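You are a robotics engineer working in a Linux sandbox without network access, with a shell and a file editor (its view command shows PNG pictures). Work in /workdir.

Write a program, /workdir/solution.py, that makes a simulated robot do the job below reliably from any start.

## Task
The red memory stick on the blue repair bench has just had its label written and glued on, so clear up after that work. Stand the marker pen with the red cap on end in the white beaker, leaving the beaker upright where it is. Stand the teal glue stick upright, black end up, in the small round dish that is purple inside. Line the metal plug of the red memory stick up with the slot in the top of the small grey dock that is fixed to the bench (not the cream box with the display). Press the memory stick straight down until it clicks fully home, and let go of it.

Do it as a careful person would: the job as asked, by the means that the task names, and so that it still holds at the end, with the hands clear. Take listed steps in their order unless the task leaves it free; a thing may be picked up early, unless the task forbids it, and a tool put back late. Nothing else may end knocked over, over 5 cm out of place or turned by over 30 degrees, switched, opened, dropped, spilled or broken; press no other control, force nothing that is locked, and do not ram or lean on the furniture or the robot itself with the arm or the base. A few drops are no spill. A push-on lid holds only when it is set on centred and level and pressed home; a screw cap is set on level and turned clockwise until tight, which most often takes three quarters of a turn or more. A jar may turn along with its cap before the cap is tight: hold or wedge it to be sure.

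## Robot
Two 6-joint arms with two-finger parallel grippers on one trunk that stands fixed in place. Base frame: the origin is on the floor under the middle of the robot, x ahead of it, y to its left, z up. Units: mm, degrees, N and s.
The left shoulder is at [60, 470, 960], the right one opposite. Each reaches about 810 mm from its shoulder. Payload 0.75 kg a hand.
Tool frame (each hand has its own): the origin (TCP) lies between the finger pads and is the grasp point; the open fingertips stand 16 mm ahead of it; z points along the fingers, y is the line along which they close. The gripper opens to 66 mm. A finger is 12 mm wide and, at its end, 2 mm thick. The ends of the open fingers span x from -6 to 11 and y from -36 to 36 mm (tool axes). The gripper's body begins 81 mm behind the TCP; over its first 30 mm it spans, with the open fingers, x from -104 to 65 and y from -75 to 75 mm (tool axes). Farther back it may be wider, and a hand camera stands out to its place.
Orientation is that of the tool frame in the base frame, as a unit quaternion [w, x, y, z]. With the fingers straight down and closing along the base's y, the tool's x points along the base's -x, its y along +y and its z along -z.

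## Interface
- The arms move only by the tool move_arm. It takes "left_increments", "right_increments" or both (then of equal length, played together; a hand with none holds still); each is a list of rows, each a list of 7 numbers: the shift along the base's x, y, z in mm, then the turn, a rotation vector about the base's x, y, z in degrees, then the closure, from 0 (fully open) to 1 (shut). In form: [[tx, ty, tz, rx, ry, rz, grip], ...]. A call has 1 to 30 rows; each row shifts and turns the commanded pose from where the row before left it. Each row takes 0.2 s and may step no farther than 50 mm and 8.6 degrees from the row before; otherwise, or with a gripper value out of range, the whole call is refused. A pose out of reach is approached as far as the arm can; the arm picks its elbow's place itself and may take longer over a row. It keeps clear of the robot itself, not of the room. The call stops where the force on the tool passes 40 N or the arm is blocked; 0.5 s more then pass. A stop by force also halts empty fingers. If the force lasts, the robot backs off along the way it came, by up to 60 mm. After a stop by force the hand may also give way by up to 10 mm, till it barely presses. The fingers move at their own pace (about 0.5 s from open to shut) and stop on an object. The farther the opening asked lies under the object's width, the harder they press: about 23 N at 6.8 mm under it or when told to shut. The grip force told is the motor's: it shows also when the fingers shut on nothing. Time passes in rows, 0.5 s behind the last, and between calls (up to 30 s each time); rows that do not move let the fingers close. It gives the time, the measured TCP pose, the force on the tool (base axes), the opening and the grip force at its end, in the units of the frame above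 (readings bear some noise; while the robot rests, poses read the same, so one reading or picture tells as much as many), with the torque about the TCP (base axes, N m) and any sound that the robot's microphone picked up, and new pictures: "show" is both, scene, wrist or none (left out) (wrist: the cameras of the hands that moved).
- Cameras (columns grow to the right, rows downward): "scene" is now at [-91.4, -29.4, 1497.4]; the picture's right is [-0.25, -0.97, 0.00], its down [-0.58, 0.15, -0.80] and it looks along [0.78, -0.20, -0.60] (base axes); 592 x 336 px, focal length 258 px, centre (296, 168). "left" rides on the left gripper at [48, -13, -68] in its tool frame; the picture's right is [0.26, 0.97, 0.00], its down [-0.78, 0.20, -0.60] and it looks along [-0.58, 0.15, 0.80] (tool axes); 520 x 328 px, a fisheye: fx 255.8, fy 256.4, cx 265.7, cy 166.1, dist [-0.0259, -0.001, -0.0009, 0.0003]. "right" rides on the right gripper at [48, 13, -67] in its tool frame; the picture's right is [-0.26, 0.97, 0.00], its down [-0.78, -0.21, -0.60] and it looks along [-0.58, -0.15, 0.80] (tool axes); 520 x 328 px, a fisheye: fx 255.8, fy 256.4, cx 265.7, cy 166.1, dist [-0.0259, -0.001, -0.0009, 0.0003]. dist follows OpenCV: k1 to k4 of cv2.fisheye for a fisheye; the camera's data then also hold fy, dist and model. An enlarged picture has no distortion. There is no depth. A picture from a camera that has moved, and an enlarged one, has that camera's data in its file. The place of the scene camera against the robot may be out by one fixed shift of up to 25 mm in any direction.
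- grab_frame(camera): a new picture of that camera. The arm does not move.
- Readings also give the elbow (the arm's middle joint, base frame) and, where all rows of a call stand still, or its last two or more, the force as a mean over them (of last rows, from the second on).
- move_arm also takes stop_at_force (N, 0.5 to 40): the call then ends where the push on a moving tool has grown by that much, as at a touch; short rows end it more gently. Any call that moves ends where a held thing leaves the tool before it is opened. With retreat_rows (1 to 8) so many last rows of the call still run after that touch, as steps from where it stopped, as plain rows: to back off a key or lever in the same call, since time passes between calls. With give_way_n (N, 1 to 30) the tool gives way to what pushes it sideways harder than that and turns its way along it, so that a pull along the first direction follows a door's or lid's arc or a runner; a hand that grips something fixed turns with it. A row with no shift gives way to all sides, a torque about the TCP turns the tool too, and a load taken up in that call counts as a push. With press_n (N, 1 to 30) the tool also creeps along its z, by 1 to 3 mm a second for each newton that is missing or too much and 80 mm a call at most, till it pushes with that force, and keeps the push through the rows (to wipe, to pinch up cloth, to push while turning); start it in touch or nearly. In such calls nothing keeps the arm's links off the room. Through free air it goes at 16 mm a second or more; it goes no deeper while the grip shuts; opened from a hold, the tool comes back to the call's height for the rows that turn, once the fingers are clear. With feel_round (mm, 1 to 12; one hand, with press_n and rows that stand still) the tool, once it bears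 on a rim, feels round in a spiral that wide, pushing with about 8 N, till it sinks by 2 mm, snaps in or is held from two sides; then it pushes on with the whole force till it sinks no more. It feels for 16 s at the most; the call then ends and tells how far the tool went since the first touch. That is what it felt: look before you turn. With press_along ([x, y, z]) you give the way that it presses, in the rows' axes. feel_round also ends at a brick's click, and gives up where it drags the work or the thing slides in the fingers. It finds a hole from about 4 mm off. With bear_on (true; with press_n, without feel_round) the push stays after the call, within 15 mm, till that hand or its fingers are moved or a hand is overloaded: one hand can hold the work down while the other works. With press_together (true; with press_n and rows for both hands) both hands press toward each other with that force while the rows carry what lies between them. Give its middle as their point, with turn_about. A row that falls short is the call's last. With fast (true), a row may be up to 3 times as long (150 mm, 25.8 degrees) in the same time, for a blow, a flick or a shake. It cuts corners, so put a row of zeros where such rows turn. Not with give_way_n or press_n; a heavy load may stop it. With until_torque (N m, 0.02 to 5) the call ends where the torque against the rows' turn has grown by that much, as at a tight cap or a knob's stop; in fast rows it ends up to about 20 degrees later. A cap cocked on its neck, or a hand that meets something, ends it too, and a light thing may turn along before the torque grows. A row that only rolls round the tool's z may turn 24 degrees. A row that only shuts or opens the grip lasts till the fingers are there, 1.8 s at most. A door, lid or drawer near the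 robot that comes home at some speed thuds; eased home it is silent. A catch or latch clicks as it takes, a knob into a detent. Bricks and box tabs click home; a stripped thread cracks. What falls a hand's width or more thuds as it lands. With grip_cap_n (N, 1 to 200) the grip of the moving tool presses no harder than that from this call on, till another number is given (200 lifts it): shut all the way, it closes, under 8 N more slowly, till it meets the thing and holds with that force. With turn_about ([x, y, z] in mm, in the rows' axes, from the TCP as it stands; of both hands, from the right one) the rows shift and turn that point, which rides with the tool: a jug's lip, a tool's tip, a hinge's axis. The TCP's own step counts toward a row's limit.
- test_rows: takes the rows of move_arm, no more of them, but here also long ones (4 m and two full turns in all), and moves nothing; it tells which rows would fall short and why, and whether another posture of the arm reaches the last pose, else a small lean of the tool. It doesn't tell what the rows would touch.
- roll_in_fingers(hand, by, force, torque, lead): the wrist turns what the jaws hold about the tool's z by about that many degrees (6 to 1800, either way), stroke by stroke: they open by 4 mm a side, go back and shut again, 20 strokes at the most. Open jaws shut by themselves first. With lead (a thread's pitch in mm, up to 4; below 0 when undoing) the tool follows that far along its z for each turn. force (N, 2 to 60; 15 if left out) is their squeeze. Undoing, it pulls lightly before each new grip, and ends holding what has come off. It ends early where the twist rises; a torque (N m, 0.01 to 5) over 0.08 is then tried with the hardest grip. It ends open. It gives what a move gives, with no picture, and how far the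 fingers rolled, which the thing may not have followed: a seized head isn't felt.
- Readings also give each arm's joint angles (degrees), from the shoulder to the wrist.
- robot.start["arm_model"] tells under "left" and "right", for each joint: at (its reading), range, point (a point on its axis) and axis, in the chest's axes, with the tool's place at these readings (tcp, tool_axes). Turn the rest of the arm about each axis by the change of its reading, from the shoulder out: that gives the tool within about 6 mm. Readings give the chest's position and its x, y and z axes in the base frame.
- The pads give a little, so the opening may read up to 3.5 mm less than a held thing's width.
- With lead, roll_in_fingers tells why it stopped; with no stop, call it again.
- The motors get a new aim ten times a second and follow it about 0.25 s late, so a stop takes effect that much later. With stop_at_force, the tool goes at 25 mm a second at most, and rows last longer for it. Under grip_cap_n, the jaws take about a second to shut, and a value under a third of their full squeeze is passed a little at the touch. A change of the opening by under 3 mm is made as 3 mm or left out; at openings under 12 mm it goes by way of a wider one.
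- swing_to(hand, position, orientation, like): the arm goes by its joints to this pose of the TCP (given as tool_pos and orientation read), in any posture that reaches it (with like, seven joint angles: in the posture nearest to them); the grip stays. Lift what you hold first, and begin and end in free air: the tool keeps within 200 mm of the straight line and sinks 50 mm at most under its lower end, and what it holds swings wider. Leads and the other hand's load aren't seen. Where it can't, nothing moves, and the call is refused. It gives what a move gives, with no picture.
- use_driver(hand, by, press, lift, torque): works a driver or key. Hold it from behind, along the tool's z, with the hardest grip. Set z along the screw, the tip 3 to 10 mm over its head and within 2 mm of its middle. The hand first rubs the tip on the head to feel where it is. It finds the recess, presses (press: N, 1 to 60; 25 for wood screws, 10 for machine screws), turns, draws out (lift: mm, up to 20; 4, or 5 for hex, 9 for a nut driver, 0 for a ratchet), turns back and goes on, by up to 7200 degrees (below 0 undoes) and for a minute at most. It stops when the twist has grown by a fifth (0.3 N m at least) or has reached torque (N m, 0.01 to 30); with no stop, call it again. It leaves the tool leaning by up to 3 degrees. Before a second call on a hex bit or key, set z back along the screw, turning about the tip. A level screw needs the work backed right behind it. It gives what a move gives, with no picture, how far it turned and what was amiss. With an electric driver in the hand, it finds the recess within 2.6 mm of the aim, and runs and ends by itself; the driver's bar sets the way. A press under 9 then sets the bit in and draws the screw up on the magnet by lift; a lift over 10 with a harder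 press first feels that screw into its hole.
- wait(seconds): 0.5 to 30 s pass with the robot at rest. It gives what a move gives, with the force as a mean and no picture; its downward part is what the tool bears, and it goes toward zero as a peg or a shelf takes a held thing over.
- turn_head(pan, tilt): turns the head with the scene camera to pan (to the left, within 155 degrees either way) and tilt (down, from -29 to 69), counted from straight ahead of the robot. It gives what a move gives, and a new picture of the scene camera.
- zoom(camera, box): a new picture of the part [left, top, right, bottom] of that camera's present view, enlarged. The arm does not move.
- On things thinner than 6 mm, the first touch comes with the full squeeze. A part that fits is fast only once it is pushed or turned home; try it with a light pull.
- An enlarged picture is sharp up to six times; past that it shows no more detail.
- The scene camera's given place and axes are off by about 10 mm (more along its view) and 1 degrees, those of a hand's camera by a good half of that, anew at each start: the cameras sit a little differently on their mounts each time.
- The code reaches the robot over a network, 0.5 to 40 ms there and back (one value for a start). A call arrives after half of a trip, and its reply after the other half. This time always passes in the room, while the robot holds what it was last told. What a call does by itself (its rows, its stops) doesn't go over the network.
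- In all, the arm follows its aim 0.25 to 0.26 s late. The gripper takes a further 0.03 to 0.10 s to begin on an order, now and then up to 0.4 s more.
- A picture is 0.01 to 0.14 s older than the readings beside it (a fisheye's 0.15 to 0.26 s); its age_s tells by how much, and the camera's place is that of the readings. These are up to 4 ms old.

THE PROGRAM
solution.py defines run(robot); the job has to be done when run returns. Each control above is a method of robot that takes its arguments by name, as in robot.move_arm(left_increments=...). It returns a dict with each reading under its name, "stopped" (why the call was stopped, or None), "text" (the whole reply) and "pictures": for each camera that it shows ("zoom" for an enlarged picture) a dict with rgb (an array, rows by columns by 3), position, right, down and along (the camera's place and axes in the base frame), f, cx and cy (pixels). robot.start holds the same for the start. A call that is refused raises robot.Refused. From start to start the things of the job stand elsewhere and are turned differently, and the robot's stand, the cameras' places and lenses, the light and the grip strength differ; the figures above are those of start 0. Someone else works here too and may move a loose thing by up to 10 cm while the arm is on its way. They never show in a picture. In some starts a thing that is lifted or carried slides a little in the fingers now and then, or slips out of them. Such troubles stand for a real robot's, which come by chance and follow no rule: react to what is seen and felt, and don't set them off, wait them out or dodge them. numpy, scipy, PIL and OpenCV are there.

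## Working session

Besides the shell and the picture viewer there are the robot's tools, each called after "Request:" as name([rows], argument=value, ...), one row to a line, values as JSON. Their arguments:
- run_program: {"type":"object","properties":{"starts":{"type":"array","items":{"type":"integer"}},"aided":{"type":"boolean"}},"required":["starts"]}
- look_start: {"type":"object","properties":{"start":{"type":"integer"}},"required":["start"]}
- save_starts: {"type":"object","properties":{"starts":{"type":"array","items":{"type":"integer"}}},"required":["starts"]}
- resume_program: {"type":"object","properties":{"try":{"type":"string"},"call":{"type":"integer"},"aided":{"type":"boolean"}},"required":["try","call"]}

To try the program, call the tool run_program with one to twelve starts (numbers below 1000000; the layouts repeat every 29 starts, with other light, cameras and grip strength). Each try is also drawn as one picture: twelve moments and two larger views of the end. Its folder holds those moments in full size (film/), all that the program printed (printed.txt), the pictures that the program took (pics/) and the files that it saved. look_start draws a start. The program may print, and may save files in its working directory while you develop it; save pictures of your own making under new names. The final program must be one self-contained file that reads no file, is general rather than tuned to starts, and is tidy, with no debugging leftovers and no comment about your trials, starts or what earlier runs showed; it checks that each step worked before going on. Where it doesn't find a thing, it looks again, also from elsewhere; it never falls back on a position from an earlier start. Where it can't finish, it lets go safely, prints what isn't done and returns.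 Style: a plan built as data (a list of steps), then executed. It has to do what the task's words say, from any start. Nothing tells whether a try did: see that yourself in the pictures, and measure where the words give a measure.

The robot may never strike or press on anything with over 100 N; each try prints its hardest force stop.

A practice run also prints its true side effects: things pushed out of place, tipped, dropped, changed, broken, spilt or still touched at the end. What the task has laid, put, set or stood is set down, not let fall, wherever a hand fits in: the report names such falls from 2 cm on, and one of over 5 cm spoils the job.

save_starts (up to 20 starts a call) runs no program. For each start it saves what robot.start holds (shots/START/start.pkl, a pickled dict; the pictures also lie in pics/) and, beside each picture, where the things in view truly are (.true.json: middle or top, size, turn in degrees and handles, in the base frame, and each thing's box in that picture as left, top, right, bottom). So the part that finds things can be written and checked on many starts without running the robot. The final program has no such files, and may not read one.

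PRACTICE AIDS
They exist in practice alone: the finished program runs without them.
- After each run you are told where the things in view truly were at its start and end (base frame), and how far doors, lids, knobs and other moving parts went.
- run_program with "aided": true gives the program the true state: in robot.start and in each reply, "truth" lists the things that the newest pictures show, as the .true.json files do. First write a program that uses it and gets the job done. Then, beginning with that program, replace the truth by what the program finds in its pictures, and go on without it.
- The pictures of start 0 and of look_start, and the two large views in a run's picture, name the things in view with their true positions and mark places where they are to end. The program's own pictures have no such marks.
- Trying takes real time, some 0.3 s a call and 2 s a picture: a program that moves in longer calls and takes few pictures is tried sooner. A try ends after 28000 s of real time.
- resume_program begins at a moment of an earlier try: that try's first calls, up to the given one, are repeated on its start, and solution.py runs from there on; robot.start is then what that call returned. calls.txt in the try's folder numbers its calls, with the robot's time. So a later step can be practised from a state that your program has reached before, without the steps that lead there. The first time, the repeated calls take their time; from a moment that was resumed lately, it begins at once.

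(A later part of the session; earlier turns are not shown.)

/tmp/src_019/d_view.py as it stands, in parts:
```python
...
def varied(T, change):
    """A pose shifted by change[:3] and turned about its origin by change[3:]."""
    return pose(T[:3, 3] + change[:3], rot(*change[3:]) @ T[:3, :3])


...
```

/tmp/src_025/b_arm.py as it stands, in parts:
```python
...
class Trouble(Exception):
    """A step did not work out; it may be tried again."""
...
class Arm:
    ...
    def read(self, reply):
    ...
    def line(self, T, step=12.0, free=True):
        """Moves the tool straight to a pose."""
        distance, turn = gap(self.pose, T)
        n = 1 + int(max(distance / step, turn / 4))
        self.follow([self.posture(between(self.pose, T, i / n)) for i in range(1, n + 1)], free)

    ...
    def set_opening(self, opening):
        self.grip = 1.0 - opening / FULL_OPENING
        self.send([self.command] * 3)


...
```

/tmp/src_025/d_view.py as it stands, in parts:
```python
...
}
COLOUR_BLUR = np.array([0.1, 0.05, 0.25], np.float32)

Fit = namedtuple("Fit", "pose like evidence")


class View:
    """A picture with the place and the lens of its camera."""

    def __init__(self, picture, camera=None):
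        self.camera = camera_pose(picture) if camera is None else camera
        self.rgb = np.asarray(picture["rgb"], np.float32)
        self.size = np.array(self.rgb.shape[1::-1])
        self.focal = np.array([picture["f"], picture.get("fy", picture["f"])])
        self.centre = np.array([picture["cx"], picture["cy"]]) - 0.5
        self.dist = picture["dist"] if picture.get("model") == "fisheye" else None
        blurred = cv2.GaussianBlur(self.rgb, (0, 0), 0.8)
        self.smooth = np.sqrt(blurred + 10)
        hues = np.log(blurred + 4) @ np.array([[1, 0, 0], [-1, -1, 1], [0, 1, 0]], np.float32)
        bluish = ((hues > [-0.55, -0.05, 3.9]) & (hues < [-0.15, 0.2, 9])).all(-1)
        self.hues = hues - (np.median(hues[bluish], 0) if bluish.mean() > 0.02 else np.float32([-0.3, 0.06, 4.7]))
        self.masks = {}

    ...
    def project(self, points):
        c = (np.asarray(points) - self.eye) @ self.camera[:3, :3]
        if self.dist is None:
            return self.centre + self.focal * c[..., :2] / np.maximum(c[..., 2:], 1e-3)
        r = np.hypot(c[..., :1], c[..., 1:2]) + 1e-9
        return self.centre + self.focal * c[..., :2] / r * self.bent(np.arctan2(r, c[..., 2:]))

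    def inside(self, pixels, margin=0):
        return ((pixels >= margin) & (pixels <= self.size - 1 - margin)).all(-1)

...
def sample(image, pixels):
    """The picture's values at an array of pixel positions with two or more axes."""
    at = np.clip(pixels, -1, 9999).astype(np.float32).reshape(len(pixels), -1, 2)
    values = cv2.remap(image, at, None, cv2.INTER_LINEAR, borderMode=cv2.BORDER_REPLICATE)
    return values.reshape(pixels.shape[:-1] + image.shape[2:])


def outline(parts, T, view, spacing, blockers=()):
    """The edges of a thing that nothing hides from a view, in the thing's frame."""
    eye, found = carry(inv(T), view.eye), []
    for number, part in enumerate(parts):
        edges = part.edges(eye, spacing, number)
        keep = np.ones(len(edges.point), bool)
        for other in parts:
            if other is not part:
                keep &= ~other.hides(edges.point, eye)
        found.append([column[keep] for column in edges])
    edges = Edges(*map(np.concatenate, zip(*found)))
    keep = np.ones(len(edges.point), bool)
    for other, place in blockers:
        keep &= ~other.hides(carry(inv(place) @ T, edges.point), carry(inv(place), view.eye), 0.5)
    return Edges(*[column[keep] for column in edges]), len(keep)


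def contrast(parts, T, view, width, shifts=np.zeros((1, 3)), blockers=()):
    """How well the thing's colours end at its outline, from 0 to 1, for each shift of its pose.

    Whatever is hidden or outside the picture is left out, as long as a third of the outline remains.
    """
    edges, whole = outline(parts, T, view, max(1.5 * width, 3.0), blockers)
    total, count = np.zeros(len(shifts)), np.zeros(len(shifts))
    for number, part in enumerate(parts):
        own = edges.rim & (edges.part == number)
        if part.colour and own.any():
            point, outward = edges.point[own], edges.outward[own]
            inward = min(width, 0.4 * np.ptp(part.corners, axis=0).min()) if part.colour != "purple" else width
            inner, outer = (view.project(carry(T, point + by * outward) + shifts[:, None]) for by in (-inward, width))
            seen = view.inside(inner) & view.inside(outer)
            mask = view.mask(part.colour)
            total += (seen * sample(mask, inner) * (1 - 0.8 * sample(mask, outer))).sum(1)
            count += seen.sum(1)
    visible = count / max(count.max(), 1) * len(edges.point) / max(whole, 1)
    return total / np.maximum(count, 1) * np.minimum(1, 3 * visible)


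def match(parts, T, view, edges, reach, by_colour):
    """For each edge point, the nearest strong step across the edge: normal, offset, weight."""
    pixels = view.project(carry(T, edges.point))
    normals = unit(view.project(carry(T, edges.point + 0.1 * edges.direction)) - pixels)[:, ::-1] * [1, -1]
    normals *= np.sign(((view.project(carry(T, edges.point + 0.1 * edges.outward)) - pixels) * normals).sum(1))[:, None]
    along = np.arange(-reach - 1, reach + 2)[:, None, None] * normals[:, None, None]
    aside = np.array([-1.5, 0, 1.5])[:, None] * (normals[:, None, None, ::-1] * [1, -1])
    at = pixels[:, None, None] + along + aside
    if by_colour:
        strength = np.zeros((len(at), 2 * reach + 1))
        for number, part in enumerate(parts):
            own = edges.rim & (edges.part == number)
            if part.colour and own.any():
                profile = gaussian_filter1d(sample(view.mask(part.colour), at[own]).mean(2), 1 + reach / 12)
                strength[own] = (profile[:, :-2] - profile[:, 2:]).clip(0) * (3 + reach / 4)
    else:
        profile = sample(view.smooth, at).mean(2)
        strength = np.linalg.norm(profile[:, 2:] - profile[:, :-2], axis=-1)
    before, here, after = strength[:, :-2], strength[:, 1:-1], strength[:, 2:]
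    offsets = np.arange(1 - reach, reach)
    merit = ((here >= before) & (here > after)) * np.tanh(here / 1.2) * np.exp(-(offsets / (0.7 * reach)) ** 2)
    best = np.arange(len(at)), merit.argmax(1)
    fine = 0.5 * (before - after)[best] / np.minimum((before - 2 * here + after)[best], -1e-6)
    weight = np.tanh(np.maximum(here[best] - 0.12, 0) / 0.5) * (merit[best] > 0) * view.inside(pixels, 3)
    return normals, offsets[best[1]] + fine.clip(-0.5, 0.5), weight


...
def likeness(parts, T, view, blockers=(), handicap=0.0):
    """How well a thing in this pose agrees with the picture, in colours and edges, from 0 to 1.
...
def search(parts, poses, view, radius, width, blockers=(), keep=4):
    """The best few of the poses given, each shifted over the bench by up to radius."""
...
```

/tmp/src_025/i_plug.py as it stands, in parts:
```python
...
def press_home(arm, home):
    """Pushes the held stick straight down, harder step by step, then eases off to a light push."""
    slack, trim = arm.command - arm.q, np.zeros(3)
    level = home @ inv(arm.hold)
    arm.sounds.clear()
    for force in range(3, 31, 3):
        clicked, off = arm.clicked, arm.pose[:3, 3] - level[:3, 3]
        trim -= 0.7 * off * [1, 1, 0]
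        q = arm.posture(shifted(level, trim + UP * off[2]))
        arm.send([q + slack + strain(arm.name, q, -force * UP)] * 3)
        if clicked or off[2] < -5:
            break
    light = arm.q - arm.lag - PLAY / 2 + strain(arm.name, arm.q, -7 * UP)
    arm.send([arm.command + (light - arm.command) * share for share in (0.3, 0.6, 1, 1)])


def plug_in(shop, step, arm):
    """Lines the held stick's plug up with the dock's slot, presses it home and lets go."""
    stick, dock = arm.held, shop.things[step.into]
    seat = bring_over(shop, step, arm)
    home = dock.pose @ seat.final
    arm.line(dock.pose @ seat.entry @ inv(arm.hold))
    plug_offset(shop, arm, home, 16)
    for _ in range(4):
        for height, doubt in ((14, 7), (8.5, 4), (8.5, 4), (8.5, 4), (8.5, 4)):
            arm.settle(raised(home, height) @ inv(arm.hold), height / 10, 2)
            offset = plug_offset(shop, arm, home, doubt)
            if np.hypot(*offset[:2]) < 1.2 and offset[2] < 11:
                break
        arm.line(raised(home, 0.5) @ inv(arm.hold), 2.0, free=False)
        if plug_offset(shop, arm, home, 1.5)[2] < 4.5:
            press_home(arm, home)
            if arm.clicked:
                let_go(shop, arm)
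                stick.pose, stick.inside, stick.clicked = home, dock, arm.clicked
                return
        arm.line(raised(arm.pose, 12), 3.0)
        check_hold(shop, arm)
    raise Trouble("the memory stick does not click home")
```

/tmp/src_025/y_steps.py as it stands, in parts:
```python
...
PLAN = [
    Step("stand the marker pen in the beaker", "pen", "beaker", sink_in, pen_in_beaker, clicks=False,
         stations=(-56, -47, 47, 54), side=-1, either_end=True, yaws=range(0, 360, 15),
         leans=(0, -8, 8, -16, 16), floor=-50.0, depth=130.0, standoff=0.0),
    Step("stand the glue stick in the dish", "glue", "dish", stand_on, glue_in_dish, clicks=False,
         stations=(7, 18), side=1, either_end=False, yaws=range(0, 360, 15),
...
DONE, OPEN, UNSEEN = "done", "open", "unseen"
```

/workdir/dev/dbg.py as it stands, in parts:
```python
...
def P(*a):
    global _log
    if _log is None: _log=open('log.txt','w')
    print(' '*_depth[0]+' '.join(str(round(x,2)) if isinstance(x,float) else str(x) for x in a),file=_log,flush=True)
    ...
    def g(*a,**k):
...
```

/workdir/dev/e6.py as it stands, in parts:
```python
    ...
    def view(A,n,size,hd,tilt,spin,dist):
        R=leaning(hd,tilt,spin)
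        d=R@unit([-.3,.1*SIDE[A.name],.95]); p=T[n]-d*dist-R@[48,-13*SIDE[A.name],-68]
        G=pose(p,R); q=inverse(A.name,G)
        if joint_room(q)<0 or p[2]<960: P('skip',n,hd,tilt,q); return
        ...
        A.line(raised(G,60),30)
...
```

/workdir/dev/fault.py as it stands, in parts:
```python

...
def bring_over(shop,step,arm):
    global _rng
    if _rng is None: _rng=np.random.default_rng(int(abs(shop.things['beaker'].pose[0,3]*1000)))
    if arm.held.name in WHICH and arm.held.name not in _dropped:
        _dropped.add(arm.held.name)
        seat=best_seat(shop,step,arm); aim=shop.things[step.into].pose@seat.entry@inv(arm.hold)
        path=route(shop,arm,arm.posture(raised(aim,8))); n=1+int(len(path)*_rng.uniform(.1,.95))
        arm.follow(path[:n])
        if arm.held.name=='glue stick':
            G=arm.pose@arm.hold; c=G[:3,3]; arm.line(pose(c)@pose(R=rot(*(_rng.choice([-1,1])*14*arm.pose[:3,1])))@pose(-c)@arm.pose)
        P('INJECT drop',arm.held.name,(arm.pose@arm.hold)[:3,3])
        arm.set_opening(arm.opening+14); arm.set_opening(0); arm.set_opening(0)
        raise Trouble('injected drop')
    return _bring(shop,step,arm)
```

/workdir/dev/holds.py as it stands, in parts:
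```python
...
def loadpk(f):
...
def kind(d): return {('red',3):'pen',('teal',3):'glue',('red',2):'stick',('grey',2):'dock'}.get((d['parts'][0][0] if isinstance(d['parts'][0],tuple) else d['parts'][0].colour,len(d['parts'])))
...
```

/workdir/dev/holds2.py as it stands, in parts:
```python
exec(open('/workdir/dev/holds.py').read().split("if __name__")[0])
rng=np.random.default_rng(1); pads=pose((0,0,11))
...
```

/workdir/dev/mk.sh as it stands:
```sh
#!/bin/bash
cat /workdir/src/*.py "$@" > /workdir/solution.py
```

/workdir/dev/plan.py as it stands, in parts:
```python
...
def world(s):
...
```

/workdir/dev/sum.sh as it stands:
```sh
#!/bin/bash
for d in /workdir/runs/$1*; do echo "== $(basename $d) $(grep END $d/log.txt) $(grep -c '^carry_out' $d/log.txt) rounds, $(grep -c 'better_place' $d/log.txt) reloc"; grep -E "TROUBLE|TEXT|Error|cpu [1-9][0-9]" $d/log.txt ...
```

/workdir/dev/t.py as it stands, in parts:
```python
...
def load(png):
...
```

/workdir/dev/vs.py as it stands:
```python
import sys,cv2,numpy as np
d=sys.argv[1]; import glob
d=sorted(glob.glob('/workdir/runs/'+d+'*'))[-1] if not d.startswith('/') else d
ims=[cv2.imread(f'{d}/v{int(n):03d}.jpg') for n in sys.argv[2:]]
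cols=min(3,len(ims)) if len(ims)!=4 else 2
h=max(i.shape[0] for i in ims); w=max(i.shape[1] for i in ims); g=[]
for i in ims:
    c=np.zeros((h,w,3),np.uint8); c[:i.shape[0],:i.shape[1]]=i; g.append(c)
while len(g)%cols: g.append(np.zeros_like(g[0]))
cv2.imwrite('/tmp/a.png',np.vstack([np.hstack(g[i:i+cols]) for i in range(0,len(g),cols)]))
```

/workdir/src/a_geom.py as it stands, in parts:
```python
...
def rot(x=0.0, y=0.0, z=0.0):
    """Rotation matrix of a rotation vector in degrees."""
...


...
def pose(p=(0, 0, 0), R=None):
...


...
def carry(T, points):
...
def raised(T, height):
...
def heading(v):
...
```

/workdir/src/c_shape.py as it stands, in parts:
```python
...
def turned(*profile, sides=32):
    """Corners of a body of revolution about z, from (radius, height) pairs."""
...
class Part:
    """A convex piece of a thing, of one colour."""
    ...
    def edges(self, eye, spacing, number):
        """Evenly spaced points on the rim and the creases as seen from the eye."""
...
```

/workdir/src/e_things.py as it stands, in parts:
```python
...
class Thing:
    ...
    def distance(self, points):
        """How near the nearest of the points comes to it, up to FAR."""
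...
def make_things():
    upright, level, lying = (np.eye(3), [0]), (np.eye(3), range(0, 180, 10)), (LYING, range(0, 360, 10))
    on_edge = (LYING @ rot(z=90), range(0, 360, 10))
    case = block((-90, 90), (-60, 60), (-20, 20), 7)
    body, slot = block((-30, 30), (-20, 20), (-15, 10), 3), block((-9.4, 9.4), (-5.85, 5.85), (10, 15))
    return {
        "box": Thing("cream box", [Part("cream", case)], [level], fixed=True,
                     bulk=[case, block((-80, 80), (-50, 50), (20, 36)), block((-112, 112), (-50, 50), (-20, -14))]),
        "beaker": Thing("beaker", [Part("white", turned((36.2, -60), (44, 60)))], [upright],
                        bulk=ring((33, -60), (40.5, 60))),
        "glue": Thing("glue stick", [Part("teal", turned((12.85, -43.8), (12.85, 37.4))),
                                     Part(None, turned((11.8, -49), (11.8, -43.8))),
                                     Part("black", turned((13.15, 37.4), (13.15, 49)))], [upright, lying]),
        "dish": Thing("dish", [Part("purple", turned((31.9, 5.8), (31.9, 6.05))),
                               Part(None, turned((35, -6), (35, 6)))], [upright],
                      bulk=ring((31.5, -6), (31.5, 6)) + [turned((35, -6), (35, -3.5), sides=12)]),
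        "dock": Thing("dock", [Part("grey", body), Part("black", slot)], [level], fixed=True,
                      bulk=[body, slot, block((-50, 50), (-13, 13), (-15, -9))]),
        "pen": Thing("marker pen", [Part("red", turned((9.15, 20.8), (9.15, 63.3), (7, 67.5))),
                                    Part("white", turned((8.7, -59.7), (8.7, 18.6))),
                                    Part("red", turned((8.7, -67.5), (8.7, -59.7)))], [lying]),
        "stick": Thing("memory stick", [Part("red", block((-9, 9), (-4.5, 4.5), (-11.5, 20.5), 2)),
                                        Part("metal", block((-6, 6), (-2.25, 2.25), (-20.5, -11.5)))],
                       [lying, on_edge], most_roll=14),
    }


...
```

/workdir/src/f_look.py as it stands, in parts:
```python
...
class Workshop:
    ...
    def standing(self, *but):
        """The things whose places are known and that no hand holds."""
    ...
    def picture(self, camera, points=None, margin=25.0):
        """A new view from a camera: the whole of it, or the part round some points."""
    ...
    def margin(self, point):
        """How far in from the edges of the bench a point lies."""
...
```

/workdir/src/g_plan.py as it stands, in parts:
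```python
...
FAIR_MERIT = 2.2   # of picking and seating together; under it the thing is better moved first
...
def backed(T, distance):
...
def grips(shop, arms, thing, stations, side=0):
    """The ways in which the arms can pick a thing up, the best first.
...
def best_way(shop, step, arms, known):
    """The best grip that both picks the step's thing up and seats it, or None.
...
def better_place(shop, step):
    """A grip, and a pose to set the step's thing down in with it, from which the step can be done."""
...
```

```bash
cd /workdir; python3 - <<'E'
def sub(f,a,b):
    s=open(f).read(); assert s.count(a)==1,(f,a,s.count(a)); open(f,'w').write(s.replace(a,b))
sub('src/d_view.py','''        bluish = ((hues > [-0.55, -0.05, 3.9]) & (hues < [-0.15, 0.2, 9])).all(-1)
        self.hues = hues - (np.median(hues[bluish], 0) if bluish.mean() > 0.02 else np.float32([-0.3, 0.06, 4.7]))
''','''        self.hues = hues - bench_hues(hues)
''')
sub('src/d_view.py','''class View:''','''def bench_hues(hues):
    """The colour that the lit bench top has in a picture."""
    bluish = hues[((hues > [-0.55, -0.05, 3.9]) & (hues < [-0.15, 0.2, 9])).all(-1)]
    if bluish.size < 0.02 * hues.size:
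        return np.float32([-0.3, 0.06, 4.7])
    return np.median(bluish[bluish[:, 2] > np.percentile(bluish[:, 2], 90) - 0.45], axis=0)


class View:''')
sub('src/i_plug.py','''    arm.sounds.clear()
    for force''','''    for force''')
sub('src/i_plug.py','''        arm.line(raised(home, 0.5) @''','''        arm.sounds.clear()
        arm.line(raised(home, 0.5) @''')
E
cat > dev/cover.py <<'E'
exec(open('/workdir/dev/plan.py').read().split("if __name__=='__main__':\n  for s in range(29)")[0])
mode=sys.argv[1]; rng=np.random.default_rng(int(sys.argv[2])); N=int(sys.argv[3]); bad=0; rel=0
for n in range(N):
    s=rng.integers(29); W=world(s); k={'pen':0,'beaker':0,'glue':1,'dish':1,'stick':2}[mode]; st=PLAN[k]
    for d in PLAN[:k]:
        th=W.things[d.thing]; tg=W.things[d.into]; th.pose=tg.pose@pose((0,0,d.floor+th.length/2)); th.inside=tg
    m=W.things[mode]; P0=m.pose
    while 1:
        r=rng.uniform(20,100); a=rng.uniform(0,360); T=varied(P0,np.r_[rot(z=a)@[r,0,0],0,0,rng.uniform(-60,60)*(mode in('pen','stick'))]); pts=carry(T,m.points)
        if W.margin(T[:3,3])>(15 if mode in('pen','stick') else 45) and all(o.distance(pts)>(2 if mode in('pen','stick') else 15) and np.linalg.norm((o.pose-T)[:2,3])>45 for o in W.standing(m)): break
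    m.pose=T; t=time.time(); g=best_way(W,st,W.arms.values(),{}); way=None
    if g is None or g.merit<FAIR_MERIT: way,spot=better_place(W,st); rel+=1
    if way is None and (g is None or g.merit<1.5):
        bad+=g is None; th=W.things[st.thing]
        print(s,mode,T[:3,3],'hd %.0f'%heading(T[:3,2]),'merit',g and round(g.merit,1),'grips',len(grips(W,W.arms.values(),th,st.stations)),'near',{o.name:round(o.distance(pts)) for o in W.standing(m) if o.distance(pts)<25},'t%.0f'%(time.time()-t),flush=True)
print(mode,'bad',bad,'reloc',rel,'of',N)
E
(timeout 560 python3 dev/cover.py pen 1 40 > /tmp/c1.txt; ) & (timeout 560 python3 dev/cover.py stick 1 60 > /tmp/c2.txt); wait; cat /tmp/c1.txt /tmp/c2.txt
```

```text
pen bad 0 reloc 5 of 40
stick bad 0 reloc 20 of 60
```

```bash
cd /workdir; (timeout 570 sh -c "python3 dev/cover.py beaker 1 50; python3 dev/cover.py pen 2 30" > /tmp/c1.txt; ) & (timeout 570 sh -c "python3 dev/cover.py dish 1 60; python3 dev/cover.py glue 1 60" > /tmp/c2.txt); wait; cat /tmp/c1.txt /tmp/c2.txt; grep -n "glue dish\|find dish" -A2 runs/027_start64/log.txt | grep -E "find|found" | cut -c1-150; grep -n "^carry_out\|watch\|bring_over" runs/027_start64/log.txt
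```

```text
dish bad 0 reloc 0 of 60
glue bad 0 reloc 0 of 60
15: find dish scene #8
17-  found (array([524.6, 107.7, 906. ]), [0.0, 0.0, 1.0]) (array([549., 115., 906.]), 55.0, 0)
99: find dish scene #55
101-  found (array([521.1,  78.1, 906. ]), [0.0, 0.0, 1.0]) (array([546.,  86., 906.]), 55.0, 0)
173: find dish scene #88
175-  found (array([521.1,  78.1, 906. ]), [0.0, 0.0, 1.0]) (array([546.,  86., 906.]), 55.0, 0)
276: find dish scene #137
278-  found (array([521. ,  78.1, 906. ]), [0.0, 0.0, 1.0]) (array([546.,  86., 906.]), 55.0, 0)
29:carry_out pen #16
75: bring_over pen right #43
84:  watch right beaker #46
115:carry_out glue #61
147: bring_over glue left #77
155:  watch left dish #79
186:carry_out stick #93
219: bring_over stick left #112
```

```bash
cd /workdir; sed -i "s/^    if way is None and (g is None or g.merit<1.5):/    if time.time()-t>40 or way is None and (g is None or g.merit<1.5):/" dev/cover.py; (nohup python3 dev/cover.py beaker 1 50 > /tmp/c1.txt 2>&1 &) ; sed -n 29,50p runs/027_start64/log.txt | cut -c1-140; python3 dev/vs.py 027_start64 4 8 15 16
```

```text
carry_out pen #16
 best_way pen #17
  -> grip(right m2.25 op34 at[  5.7  10.6 -63. ] z[-0.41, -0.76, 0.5] x[-0.23, -0.44, -0.87])
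  cpu 10.06
 look_over grip(right m2.25 op34 at[  5.7  10.6 -63. ] z[-0.41, -0.76, 0.5] x[-0.23, -0.44, -0.87]) marker pen #17
  look_at right #17
   travel right #17
    q [  35.3   33.9   62.3   36.7   66.3 -113.5] err [-0.1  1.2 -0.1  0.2  1.  -0. ] op 66.1
   take_bearings right #18
    calib [np.float64(0.9), np.float64(0.9), np.float64(0.47)] (array([-3.1,  5.5,  0.7]), array([ 0.4, -0.3, -0.1]))
     locate v008 cream 13 like 0.71 d [ 25.6   9.  -10.3] [-1.6 -2.7  0.3]
    bias [ -0.   -0.2  -0.    2.3   1.2   1.  -16.4 -14.6   1.5   0.1   0.1  -0. ]
  find beaker #19
    locate v009 white 1 like 0.37 d [-15.4   4.7  -0. ] [ 0.  -0.   2.1]
    locate v010 white 1 like 0.28 d [3.1 1.3 0. ] [-0.  -0.  -0.9]
    locate v011 white 1 like 0.25 d [ 1.1 -0.2  0. ] [0.1 0.  2.1]
    locate v012 white 1 like 0.2 d [-0.6 -0.3 -0. ] [-0.1  0.3  0.3]
    locate v013 white 1 like 0.27 d [3.4 1.6 0. ] [ 0.1 -0.  -0.6]
    locate v014 white 1 like 0.28 d [-5.9 -5.1  0. ] [ 0.2 -0.   0.8]
    locate v015 white 1 like 0.19 d [5.1 1.8 0. ] [-0.   0.2  1.8]
   UNSEEN (array([ 625.3, -181.3,  960. ]), [0.0, 0.0, 1.0]) (array([ 650., -175.,  960.]), 123.0, 0)
   cpu 5.83
```

View /tmp/a.png

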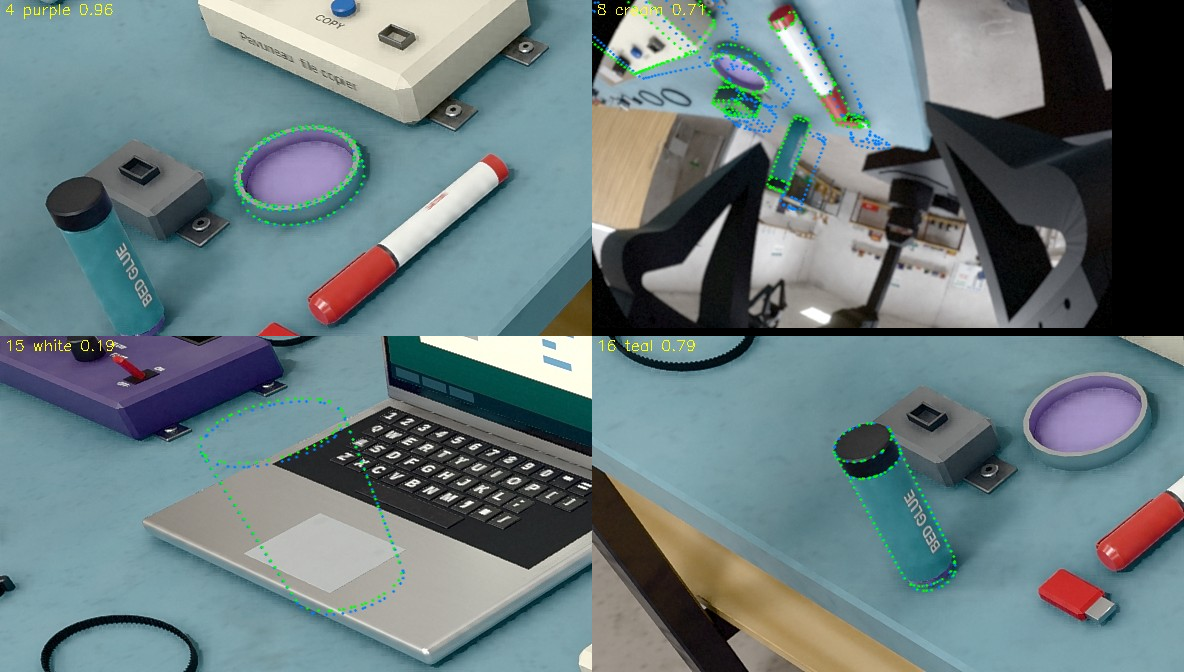

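```bash
cd /workdir; cat > /tmp/x.py <<'E'
import glob,re,numpy as np
n=0
for f in sorted(glob.glob('/workdir/runs/0[12]*/log.txt')):
    L=open(f).read().split('\n'); pos={}; picked=set(); cur=None; n+=1
    for l in L:
        m=re.match(r'\s*find (.*?)( scene| left| right)? #(\d+)',l)
        if m: cur=m.group(1); call=m.group(3)
        m=re.match(r'\s*pick .*\) (.*) #',l)
        if m: picked.add(m.group(1))
        m=re.match(r'\s*(found|UNSEEN).*\(array\(\[([^\]]*)\]\), [-\d.]+, \d+\)$',l)
        if m and cur not in picked:
            p=np.array(eval('['+m.group(2)+']'))
            if cur in pos and np.linalg.norm(p-pos[cur][0])>6: print(f.split('/')[3],cur,pos[cur],p,call,sorted(picked))
            pos[cur]=(p,call)
print(n, len({f.split('start')[1] for f in glob.glob('/workdir/runs/0[12]*')}))
E
python3 /tmp/x.py; cat /tmp/c1.txt
```

```text
020_start42 beaker (array([ 635., -197.,  960.]), '19') [ 625. -210.  960.] 57 ['marker pen']
025_start23 memory stick (array([418.,  50., 904.]), '53') [409.  48. 904.] 94 ['glue stick', 'marker pen']
027_start64 dish (array([549., 115., 906.]), '8') [546.  86. 906.] 55 ['marker pen']
79 52
```

```bash
cd /workdir; cat > dev/fault2.py <<'E'

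# ======================= dev fault injection (not part of the program)
_ph=press_home; _once=[]
def press_home(arm,home):
    if not _once:
        _once.append(1); P('INJECT let go unclicked')
        arm.set_opening(arm.opening+14); T=arm.pose; arm.line(backed(T,45)); arm.set_opening(0); arm.set_opening(0)
        raise Trouble('injected release')
    return _ph(arm,home)
E
dev/mk.sh dev/dbg.py dev/fault2.py; sleep 240; cat /tmp/c1.txt
```

```text
21 beaker [ 709.45 -137.33  960.  ] hd 0 merit 1.6 grips 263 near {} t73
21 beaker [ 680.88 -192.29  960.  ] hd 0 merit 2.0 grips 254 near {} t54
6 beaker [ 604.2 -121.5  960. ] hd 0 merit 1.6 grips 286 near {} t80
```

Request:
run_program(starts=[4,8,11], aided=true)

```text
start 4: the program ran to its end; ended at 275 s after 190 calls; force stops 0; side effects: none; picture: runs/028_start4/film.png
truly, at the start (base frame, mm): marker pen middle [442.0, -77.0, 909.0], turned 135.0 degrees; rinsing beaker middle [649.0, -190.0, 960.0], turned -53.0 degrees; bed glue dauber middle [470.0, 103.0, 949.0], turned 61.0 degrees; glue dish middle [541.0, 45.0, 906.0], turned 103.0 degrees; memory stick dock middle [552.0, 127.0, 915.0], turned -135.0 degrees; first aid cabinet door middle [429.0, -642.0, 1530.0], turned to 0.0 degrees (shut 0.0, open 105.0)
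truly, at the end (base frame, mm): marker pen middle [647.0, -186.0, 971.0], turned -10.0 degrees; rinsing beaker middle [649.0, -190.0, 960.0], turned -53.0 degrees; bed glue dauber middle [539.0, 44.0, 952.0], turned 47.0 degrees; glue dish middle [541.0, 45.0, 906.0], turned 103.0 degrees; memory stick dock middle [552.0, 127.0, 915.0], turned -135.0 degrees
truly, parts that move: first aid cabinet door turns from 0 (shut) to 105 (open) degrees: 0 at the start, 0 to 0 on the way, 0 at the end; writer file dial turns from 0 (shut) to 120 (open) degrees: 0 at the start, 0 to 0 on the way, 0 at the end; writer copy button slides from 0 (shut) to 3 (open) mm: -0 at the start, -0 to -0 on the way, -0 at the end; laptop power button slides from 0 (shut) to 2 (open) mm: -0 at the start, -0 to -0 on the way, -0 at the end
Trouble: injected release
Done: stand the marker pen in the beaker
Done: stand the glue stick in the dish
Done: press the memory stick into the dock

start 8: the program ran to its end; ended at 307 s after 206 calls; force stops 0; side effects: none; picture: runs/028_start8/film.png
truly, at the start (base frame, mm): marker pen middle [578.0, -83.0, 909.0], turned -123.0 degrees; rinsing beaker middle [653.0, -177.0, 960.0], turned -139.0 degrees; bed glue dauber middle [605.0, 194.0, 949.0], turned -117.0 degrees; glue dish middle [561.0, 29.0, 906.0], turned 120.0 degrees; memory stick dock middle [622.0, 127.0, 915.0], turned -135.0 degrees
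truly, at the end (base frame, mm): marker pen middle [652.0, -176.0, 971.0], turned 1.0 degrees; rinsing beaker middle [653.0, -177.0, 960.0], turned -139.0 degrees; bed glue dauber middle [559.0, 30.0, 952.0], turned -117.0 degrees; glue dish middle [561.0, 29.0, 906.0], turned 120.0 degrees; memory stick dock middle [622.0, 127.0, 915.0], turned -135.0 degrees
truly, parts that move: writer file dial turns from 0 (shut) to 120 (open) degrees: 0 at the start, 0 to 0 on the way, 0 at the end; writer copy button slides from 0 (shut) to 3 (open) mm: -0 at the start, -0 to -0 on the way, -0 at the end; laptop power button slides from 0 (shut) to 2 (open) mm: -0 at the start, -0 to -0 on the way, -0 at the end
Trouble: injected release
Done: stand the marker pen in the beaker
Done: stand the glue stick in the dish
Done: press the memory stick into the dock

start 11: the program ran to its end; ended at 341 s after 237 calls; force stops 0; side effects: none; picture: runs/028_start11/film.png
truly, at the start (base frame, mm): marker pen middle [479.0, -91.0, 909.0], turned -24.0 degrees; rinsing beaker middle [657.0, -207.0, 960.0], turned 42.0 degrees; bed glue dauber middle [489.0, 110.0, 949.0], turned 40.0 degrees; glue dish middle [572.0, 2.0, 906.0], turned -171.0 degrees; memory stick dock middle [587.0, 92.0, 915.0], turned -135.0 degrees
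truly, at the end (base frame, mm): marker pen middle [653.0, -208.0, 971.0], turned 37.0 degrees; rinsing beaker middle [657.0, -207.0, 960.0], turned 42.0 degrees; bed glue dauber middle [571.0, 0.0, 952.0], turned 72.0 degrees; glue dish middle [572.0, 2.0, 906.0], turned -171.0 degrees; memory stick dock middle [587.0, 92.0, 915.0], turned -135.0 degrees
truly, parts that move: writer file dial turns from 0 (shut) to 120 (open) degrees: 0 at the start, 0 to 0 on the way, 0 at the end; writer copy button slides from 0 (shut) to 3 (open) mm: -0 at the start, -0 to -0 on the way, -0 at the end; laptop power button slides from 0 (shut) to 2 (open) mm: -0 at the start, -0 to -0 on the way, -0 at the end
Trouble: injected release
Done: stand the marker pen in the beaker
Done: stand the glue stick in the dish
Done: press the memory stick into the dock
```

```bash
cd /workdir; dev/sum.sh 028; cat /tmp/c1.txt; sed -n '/INJECT/,$p' runs/028_start4/log.txt | grep -v "locate\|line err\|find\|found" | cut -c1-170 | head -90
```

```text
== 028_start11 END calls 237 cpu 149.14 stick (array([587.,  92., 946.]), 45.0, 0) 4 rounds, 0 reloc
 TROUBLE injected release
== 028_start4 END calls 190 cpu 120.11 stick (array([552., 127., 946.]), 45.0, 0) 4 rounds, 0 reloc
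 TROUBLE injected release
== 028_start8 END calls 206 cpu 113.56 stick (array([622., 127., 946.]), 45.0, 0) 4 rounds, 1 reloc
 TROUBLE injected release
21 beaker [ 709.45 -137.33  960.  ] hd 0 merit 1.6 grips 263 near {} t73
21 beaker [ 680.88 -192.29  960.  ] hd 0 merit 2.0 grips 254 near {} t54
6 beaker [ 604.2 -121.5  960. ] hd 0 merit 1.6 grips 286 near {} t80
21 beaker [ 690.21 -192.45  960.  ] hd 0 merit 1.9 grips 260 near {} t59
21 beaker [ 624.74 -135.34  960.  ] hd 0 merit 0.4 grips 190 near {} t51
6 beaker [ 717.09 -158.43  960.  ] hd 0 merit 1.2 grips 304 near {} t98
6 beaker [ 645.89 -114.06  960.  ] hd 0 merit 1.7 grips 299 near {} t98
10 beaker [ 719.8  -118.58  960.  ] hd 0 merit 1.2 grips 334 near {'cream box': 18} t27
beaker bad 0 reloc 14 of 50
 INJECT let go unclicked
 TROUBLE injected release
clear_hands #123
 travel left #123
  q [  0.2 -24.7 102.9  -0.8 100.6   0.4] err [ 0.  -1.4  0.1 -0.7 -0.2  0.1] op 0.0
review #124
  cpu 6.48
 clear_hands #138
 STATES ['done', 'done', 'open']
carry_out stick #138
 examine memory stick #139
 best_way stick #139
  -> grip(left m3.65 op34 at[-0.   2.9 16.1] z[0.0, -0.57, -0.82] x[-0.0, 0.82, -0.57])
 look_over grip(left m3.65 op34 at[-0.   2.9 16.1] z[0.0, -0.57, -0.82] x[-0.0, 0.82, -0.57]) memory stick #139
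  look_at left #139
   travel left #140
    q [ 28.4   8.5  90.9  15.4  47.4 -19. ] err [ 0.1  0.4  0.9 -0.1 -0.3  0.4] op 66.0
   take_bearings left #141
    bias [ 1.8  0.1 -0.6 -3.9  0.3 -1.9  6.6 11.5 -2.5  0.   1.1  0.8]
  sight left memory stick #143
 best_way stick #144
  -> grip(left m3.65 op34 at[ 0.   2.9 16.1] z[-0.0, -0.57, -0.82] x[0.0, 0.82, -0.57])
 pick grip(left m3.65 op34 at[ 0.   2.9 16.1] z[-0.0, -0.57, -0.82] x[0.0, 0.82, -0.57]) memory stick #144
  travel left #145
   q [ 29.8  22.2  78.7  16.2  45.6 -20.2] err [-0.   0.5 -0.3 -0.1  0.3  0.4] op 34.1
  sight left memory stick #146
  sight left memory stick #148
  inspect_hold left #154
   hold: tool at [ 0.1  1.7 15.9] z [-0.0, -0.56, -0.83] op 17.1 est [557.7 135.4 983.9] true (array([553., 126., 985.]), 43.0, 1)
 bring_over stick left #155
  best_seat stick left #155
   -> m1.82 tool z [0.39, -0.41, -0.83] x [-0.58, 0.58, -0.56]
  travel left #155
   q [ 29.9  20.8  81.   15.3  44.4 -18.2] err [-0.1 -0.4 -0.   0.2  0.3 -0.2] op 17.1
  inspect_hold left #156
   hold: tool at [-0.1  1.9 16.1] z [-0.0, -0.57, -0.82] op 17.1 est [535.5 158.8 974.7] true (array([530., 149., 976.]), 45.0, 0)
 plug_offset left #158
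  inspect_hold left #159
   hold: tool at [ 0.  2. 16.] z [-0.0, -0.57, -0.82] op 17.1 est [536.  158.6 969.7] true (array([531., 149., 970.]), 45.0, 0)
  offset [-20.5  21.8  24.2]
 plug_offset left #161
  inspect_hold left #162
   hold: tool at [ 0.1  1.9 16.1] z [-0.0, -0.57, -0.82] op 17.1 est [556.5 136.2 959.7] true (array([551., 127., 960.]), 45.0, 0)
  offset [ 0.  -0.4 14.2]
 plug_offset left #164
  inspect_hold left #165
   hold: tool at [ 0.1  1.9 16.1] z [-0.0, -0.57, -0.82] op 17.1 est [556.9 137.3 952.1] true (array([552., 128., 952.]), 45.0, 0)
  offset [0.3 0.6 6.6]
 plug_offset left #166
  inspect_hold left #167
   hold: tool at [ 0.   1.9 16. ] z [-0.0, -0.57, -0.82] op 17.1 est [556.3 136.3 947.2] true (array([551., 127., 947.]), 45.0, 1)
  offset [-0.4 -0.2  1.7]
 press_home left #167
  push at [555.2 137.4 963.1] F [-13.6   8.2   3.5] (array([552., 127., 947.]), 45.0, 1)
  push at [555.3 137.4 962.8] F [-0.8  1.8 12.3] (array([552., 127., 947.]), 45.0, 1)
  push at [555.5 137.4 962.6] F [-6.1  3.4 12.7] (array([552., 127., 947.]), 45.0, 1)
  TEXT heard: snap
  push at [555.4 138.2 961.7] F [13.3 -6.8 21.4] (array([552., 127., 946.]), 45.0, 0)
  push at [555.3 138.2 961.6] F [10.4 -5.3 23.6] (array([552., 127., 946.]), 45.0, 0)
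  push at [555.1 138.2 961.8] F [-5.1  4.2  3.8] (array([552., 127., 946.]), 45.0, 0)
 let_go left #173
clear_hands #175
 travel left #175
  q [ -0.1 -24.3 101.3  -0.4 101.4   0.3] err [-0.3 -1.  -1.5 -0.2  0.6 -0. ] op 29.8
review #176
  cpu 5.97
 clear_hands #190
 STATES ['done', 'done', 'done']
END calls 190 cpu 120.11 stick (array([552., 127., 946.]), 45.0, 0)
```

```bash
cd /workdir; cat > /tmp/x.py <<'E'
import glob,re
seen=set()
for f in sorted(glob.glob('/workdir/runs/0[12]*/log.txt')):
    L=open(f).read().split('\n'); stack=[]; t0=None
    calls={}
    try:
        for l in open(f[:-7]+'calls.txt'):
            w=l.split()
            if w and w[0].rstrip(':.').isdigit(): calls[int(w[0].rstrip(':.'))]=l.strip()
    except: pass
    for i,l in enumerate(L):
        ind=len(l)-len(l.lstrip())
        if re.search(r'#\d+$',l): stack=[s for s in stack if s[0]<ind]+[(ind,l.split()[0],l.split()[-1],l)]
        if 'TROUBLE' in l and ('left the tool' in l or 'between the fingers' in l):
            print(f.split('/')[3],stack[0][3],[s[1]+s[2] for s in stack[1:]],re.findall(r'row \d+',l))
E
python3 /tmp/x.py; head -3 runs/027_start76/calls.txt; sed -n 33,42p runs/027_start76/calls.txt | cut -c1-150
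```

```text
017_start5 carry_out pen #11 ['bring_over#25', 'travel#25'] []
020_start38 carry_out pen #121 ['bring_over#149', 'travel#149'] ['row 5']
022_start38 carry_out pen #48 ['bring_over#75', 'travel#75'] ['row 20']
022_start38 carry_out stick #313 ['pick#319', 'sight#324'] ['row 6']
022_start41 carry_out stick #89 ['bring_over#108', 'travel#108'] ['row 9']
022_start44 carry_out pen #16 ['pick#22', 'sight#26'] ['row 5']
024_start38 carry_out pen #25 ['pick#39', 'sight#43'] ['row 6']
024_start38 carry_out stick #149 ['bring_over#168', 'travel#168'] ['row 6']
024_start47 carry_out pen #28 ['bring_over#55', 'travel#55'] ['row 1']
025_start0 carry_out pen #16 ['pick#22', 'sight#26'] ['row 5']
025_start0 carry_out stick #652 ['pick#657', 'sight#661'] ['row 6']
025_start12 carry_out glue #133 ['bring_over#185', 'travel#185'] ['row 6']
025_start26 carry_out pen #22 ['bring_over#40', 'travel#40'] ['row 4']
026_start26 carry_out glue #149 ['bring_over#203', 'travel#203'] ['row 7']
027_start76 carry_out pen #16 ['pick#30', 'sight#35'] ['row 6']
1 4.4 s move_arm
2 6.1 s move_arm
3 6.1 s grab_frame
33 58.1 s zoom
34 60.2 s move_arm
35 61.3 s move_arm
36 61.3 s zoom
37 63.5 s move_arm
38 64.6 s move_arm
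39 65.7 s move_arm
40 66.9 s move_arm
41 68.2 s move_arm
42 70.2 s move_arm
```

```bash
cd /workdir; cat > dev/teal.py <<'E'
exec(open('/workdir/dev/holds.py').read().split("if __name__")[0])
src=open('/workdir/src/d_view.py').read(); src=src[src.index('def contrast'):src.index('def match')]
def variant(far):
    s=src.replace("sample(mask, outer)","np.minimum(sample(mask, outer),sample(mask,view.project(carry(T, point + (width+%g) * outward) + shifts[:, None])))"%far)
    g=dict(globals()); exec(s,g); return g['contrast']
V=[contrast,variant(4),variant(7),variant(7)]; G={}
for f in sorted(glob.glob('/workdir/runs/02[0-8]*/v*.pkl')):
    d=pickle.load(open(f,'rb')); k=kind(d) or {'white':'beaker','purple':'dish'}.get(d['parts'][0][0])
    if not k or len(d['parts'])>3: continue
    tr=d['truth'].get(k); T=d['T']; hold=d['args'][2][1]<1
    if hold: key=k+' hold'
    elif tr is None: continue
    else:
        dist=np.linalg.norm(T[:3,3]-tr[0]); up=abs(T[2,2])>.8; tup=tr[2]<30 or k!='glue'
        key=k+(' true' if dist<40 and (up==tup or k!='glue') else ' false')+(' up' if up else ' lie')
    if len([1 for g in G.get(key,[]) if g[0]==f.split('/')[3]])>=(6 if k=='glue' and not hold else 2): continue
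    d=loadpk(f); v=d['view']; r=[]
    for i,c in enumerate(V):
        contrast=c
        if i==3 and k=='glue': d['parts'][1].colour='purple'
        r.append(likeness(d['parts'],T,v,d['blockers']).like)
    G.setdefault(key,[]).append((f.split('/')[3],f[-8:-4],r))
for k,g in sorted(G.items()):
    a=np.array([x[2] for x in g]); print(k.ljust(16),len(a),*np.percentile(a,[10,50,100],axis=0).T)
print([(x[0],x[1],np.round(x[2],2).tolist()) for x in G['glue true lie'] if x[0] in('026_start2','026_start10','026_start15')])
E
python3 dev/teal.py
```

```text
beaker false up  4 [0.41 0.42 0.5 ] [0.44 0.46 0.54] [0.44 0.48 0.53] [0.44 0.48 0.53]
beaker true up   38 [0.53 0.66 0.74] [0.53 0.66 0.74] [0.53 0.66 0.74] [0.53 0.66 0.74]
dish true up     18 [0.49 0.58 0.72] [0.5  0.58 0.73] [0.5  0.58 0.73] [0.5  0.58 0.73]
dock false up    18 [0.   0.26 0.37] [0.   0.28 0.39] [0.   0.29 0.41] [0.   0.29 0.41]
dock true up     110 [0.74 0.82 0.92] [0.74 0.83 0.93] [0.74 0.83 0.93] [0.74 0.83 0.93]
glue false lie   64 [0.41 0.44 0.6 ] [0.44 0.47 0.64] [0.44 0.48 0.64] [0.38 0.44 0.55]
glue hold        106 [0.73 0.79 0.93] [0.74 0.8  0.94] [0.75 0.81 0.94] [0.73 0.79 0.94]
glue true lie    75 [0.47 0.67 0.84] [0.57 0.7  0.85] [0.6  0.74 0.88] [0.56 0.7  0.88]
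glue true up     23 [0.66 0.71 0.75] [0.69 0.73 0.78] [0.7  0.74 0.79] [0.67 0.73 0.79]
pen false lie    3 [0.44 0.46 0.47] [0.46 0.47 0.48] [0.47 0.48 0.49] [0.47 0.48 0.49]
pen hold         109 [0.63 0.78 0.96] [0.69 0.81 0.96] [0.7  0.82 0.96] [0.7  0.82 0.96]
pen true lie     10 [0.67 0.74 0.79] [0.71 0.78 0.81] [0.71 0.77 0.81] [0.71 0.77 0.81]
stick false lie  2 [0.43 0.51 0.62] [0.49 0.55 0.62] [0.51 0.56 0.62] [0.51 0.56 0.62]
stick hold       108 [0.84 0.94 0.98] [0.85 0.94 0.98] [0.86 0.94 0.98] [0.86 0.94 0.98]
stick true lie   10 [0.58 0.66 0.74] [0.59 0.71 0.81] [0.62 0.71 0.81] [0.62 0.71 0.81]
[('026_start10', 'v040', [0.7, 0.72, 0.74, 0.69]), ('026_start10', 'v041', [0.7, 0.72, 0.73, 0.69]), ('026_start10', 'v043', [0.7, 0.73, 0.74, 0.7]), ('026_start10', 'v044', [0.64, 0.66, 0.68, 0.64]), ('026_start10', 'v052', [0.62, 0.65, 0.66, 0.62]), ('026_start10', 'v056', [0.71, 0.72, 0.74, 0.69]), ('026_start15', 'v051', [0.69, 0.7, 0.71, 0.64]), ('026_start15', 'v055', [0.62, 0.62, 0.62, 0.66]), ('026_start15', 'v070', [0.72, 0.75, 0.76, 0.76]), ('026_start15', 'v071', [0.71, 0.73, 0.74, 0.7]), ('026_start15', 'v074', [0.67, 0.67, 0.67, 0.7]), ('026_start15', 'v089', [0.71, 0.74, 0.75, 0.76]), ('026_start2', 'v037', [0.49, 0.66, 0.7, 0.7]), ('026_start2', 'v046', [0.61, 0.72, 0.8, 0.8]), ('026_start2', 'v048', [0.45, 0.6, 0.62, 0.55]), ('026_start2', 'v051', [0.48, 0.68, 0.7, 0.66]), ('026_start2', 'v055', [0.45, 0.67, 0.68, 0.66]), ('026_start2', 'v057', [0.46, 0.68, 0.69, 0.66])]
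```

```bash
cd /workdir; python3 - <<'E'
def sub(f,a,b):
    s=open(f).read(); assert s.count(a)==1,(f,a,s.count(a)); open(f,'w').write(s.replace(a,b))
sub('src/d_view.py','''            point, outward = edges.point[own], edges.outward[own]
            inward = min(width, 0.4 * np.ptp(part.corners, axis=0).min()) if part.colour != "purple" else width
            inner, outer = (view.project(carry(T, point + by * outward) + shifts[:, None]) for by in (-inward, width))
            seen = view.inside(inner) & view.inside(outer)
            mask = view.mask(part.colour)
            total += (seen * sample(mask, inner) * (1 - 0.8 * sample(mask, outer))).sum(1)
''','''            thickness = np.ptp(part.corners, axis=0).min()
            inward = min(width, 0.4 * thickness) if thickness > 1 else width
            pixels = [view.project(carry(T, edges.point[own] + by * edges.outward[own]) + shifts[:, None])
                      for by in (-inward, width, width + SHADOW)]
            inner, outer, beyond = (sample(view.mask(part.colour), at) for at in pixels)
            seen = view.inside(pixels[0]) & view.inside(pixels[1])
            total += (seen * inner * (1 - 0.8 * np.minimum(outer, beyond))).sum(1)
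''')
sub('src/d_view.py','''COLOUR_BLUR = np.array([0.1, 0.05, 0.25], np.float32)
''','''COLOUR_BLUR = np.array([0.1, 0.05, 0.25], np.float32)
SHADOW = 6.0   # how far the shadow beside a thing may take on its colour
''')
sub('src/e_things.py','''Part(None, turned((11.8, -49)''','''Part("purple", turned((11.8, -49)''')
E
sed -i "s/^WHICH=.*/WHICH=('marker pen','glue stick')/" dev/fault.py; sed -i 's/_rng.uniform(.1,.95)/_rng.uniform(0,.8)/' dev/fault.py; dev/mk.sh dev/dbg.py dev/fault.py
```

```text
(no output)
```

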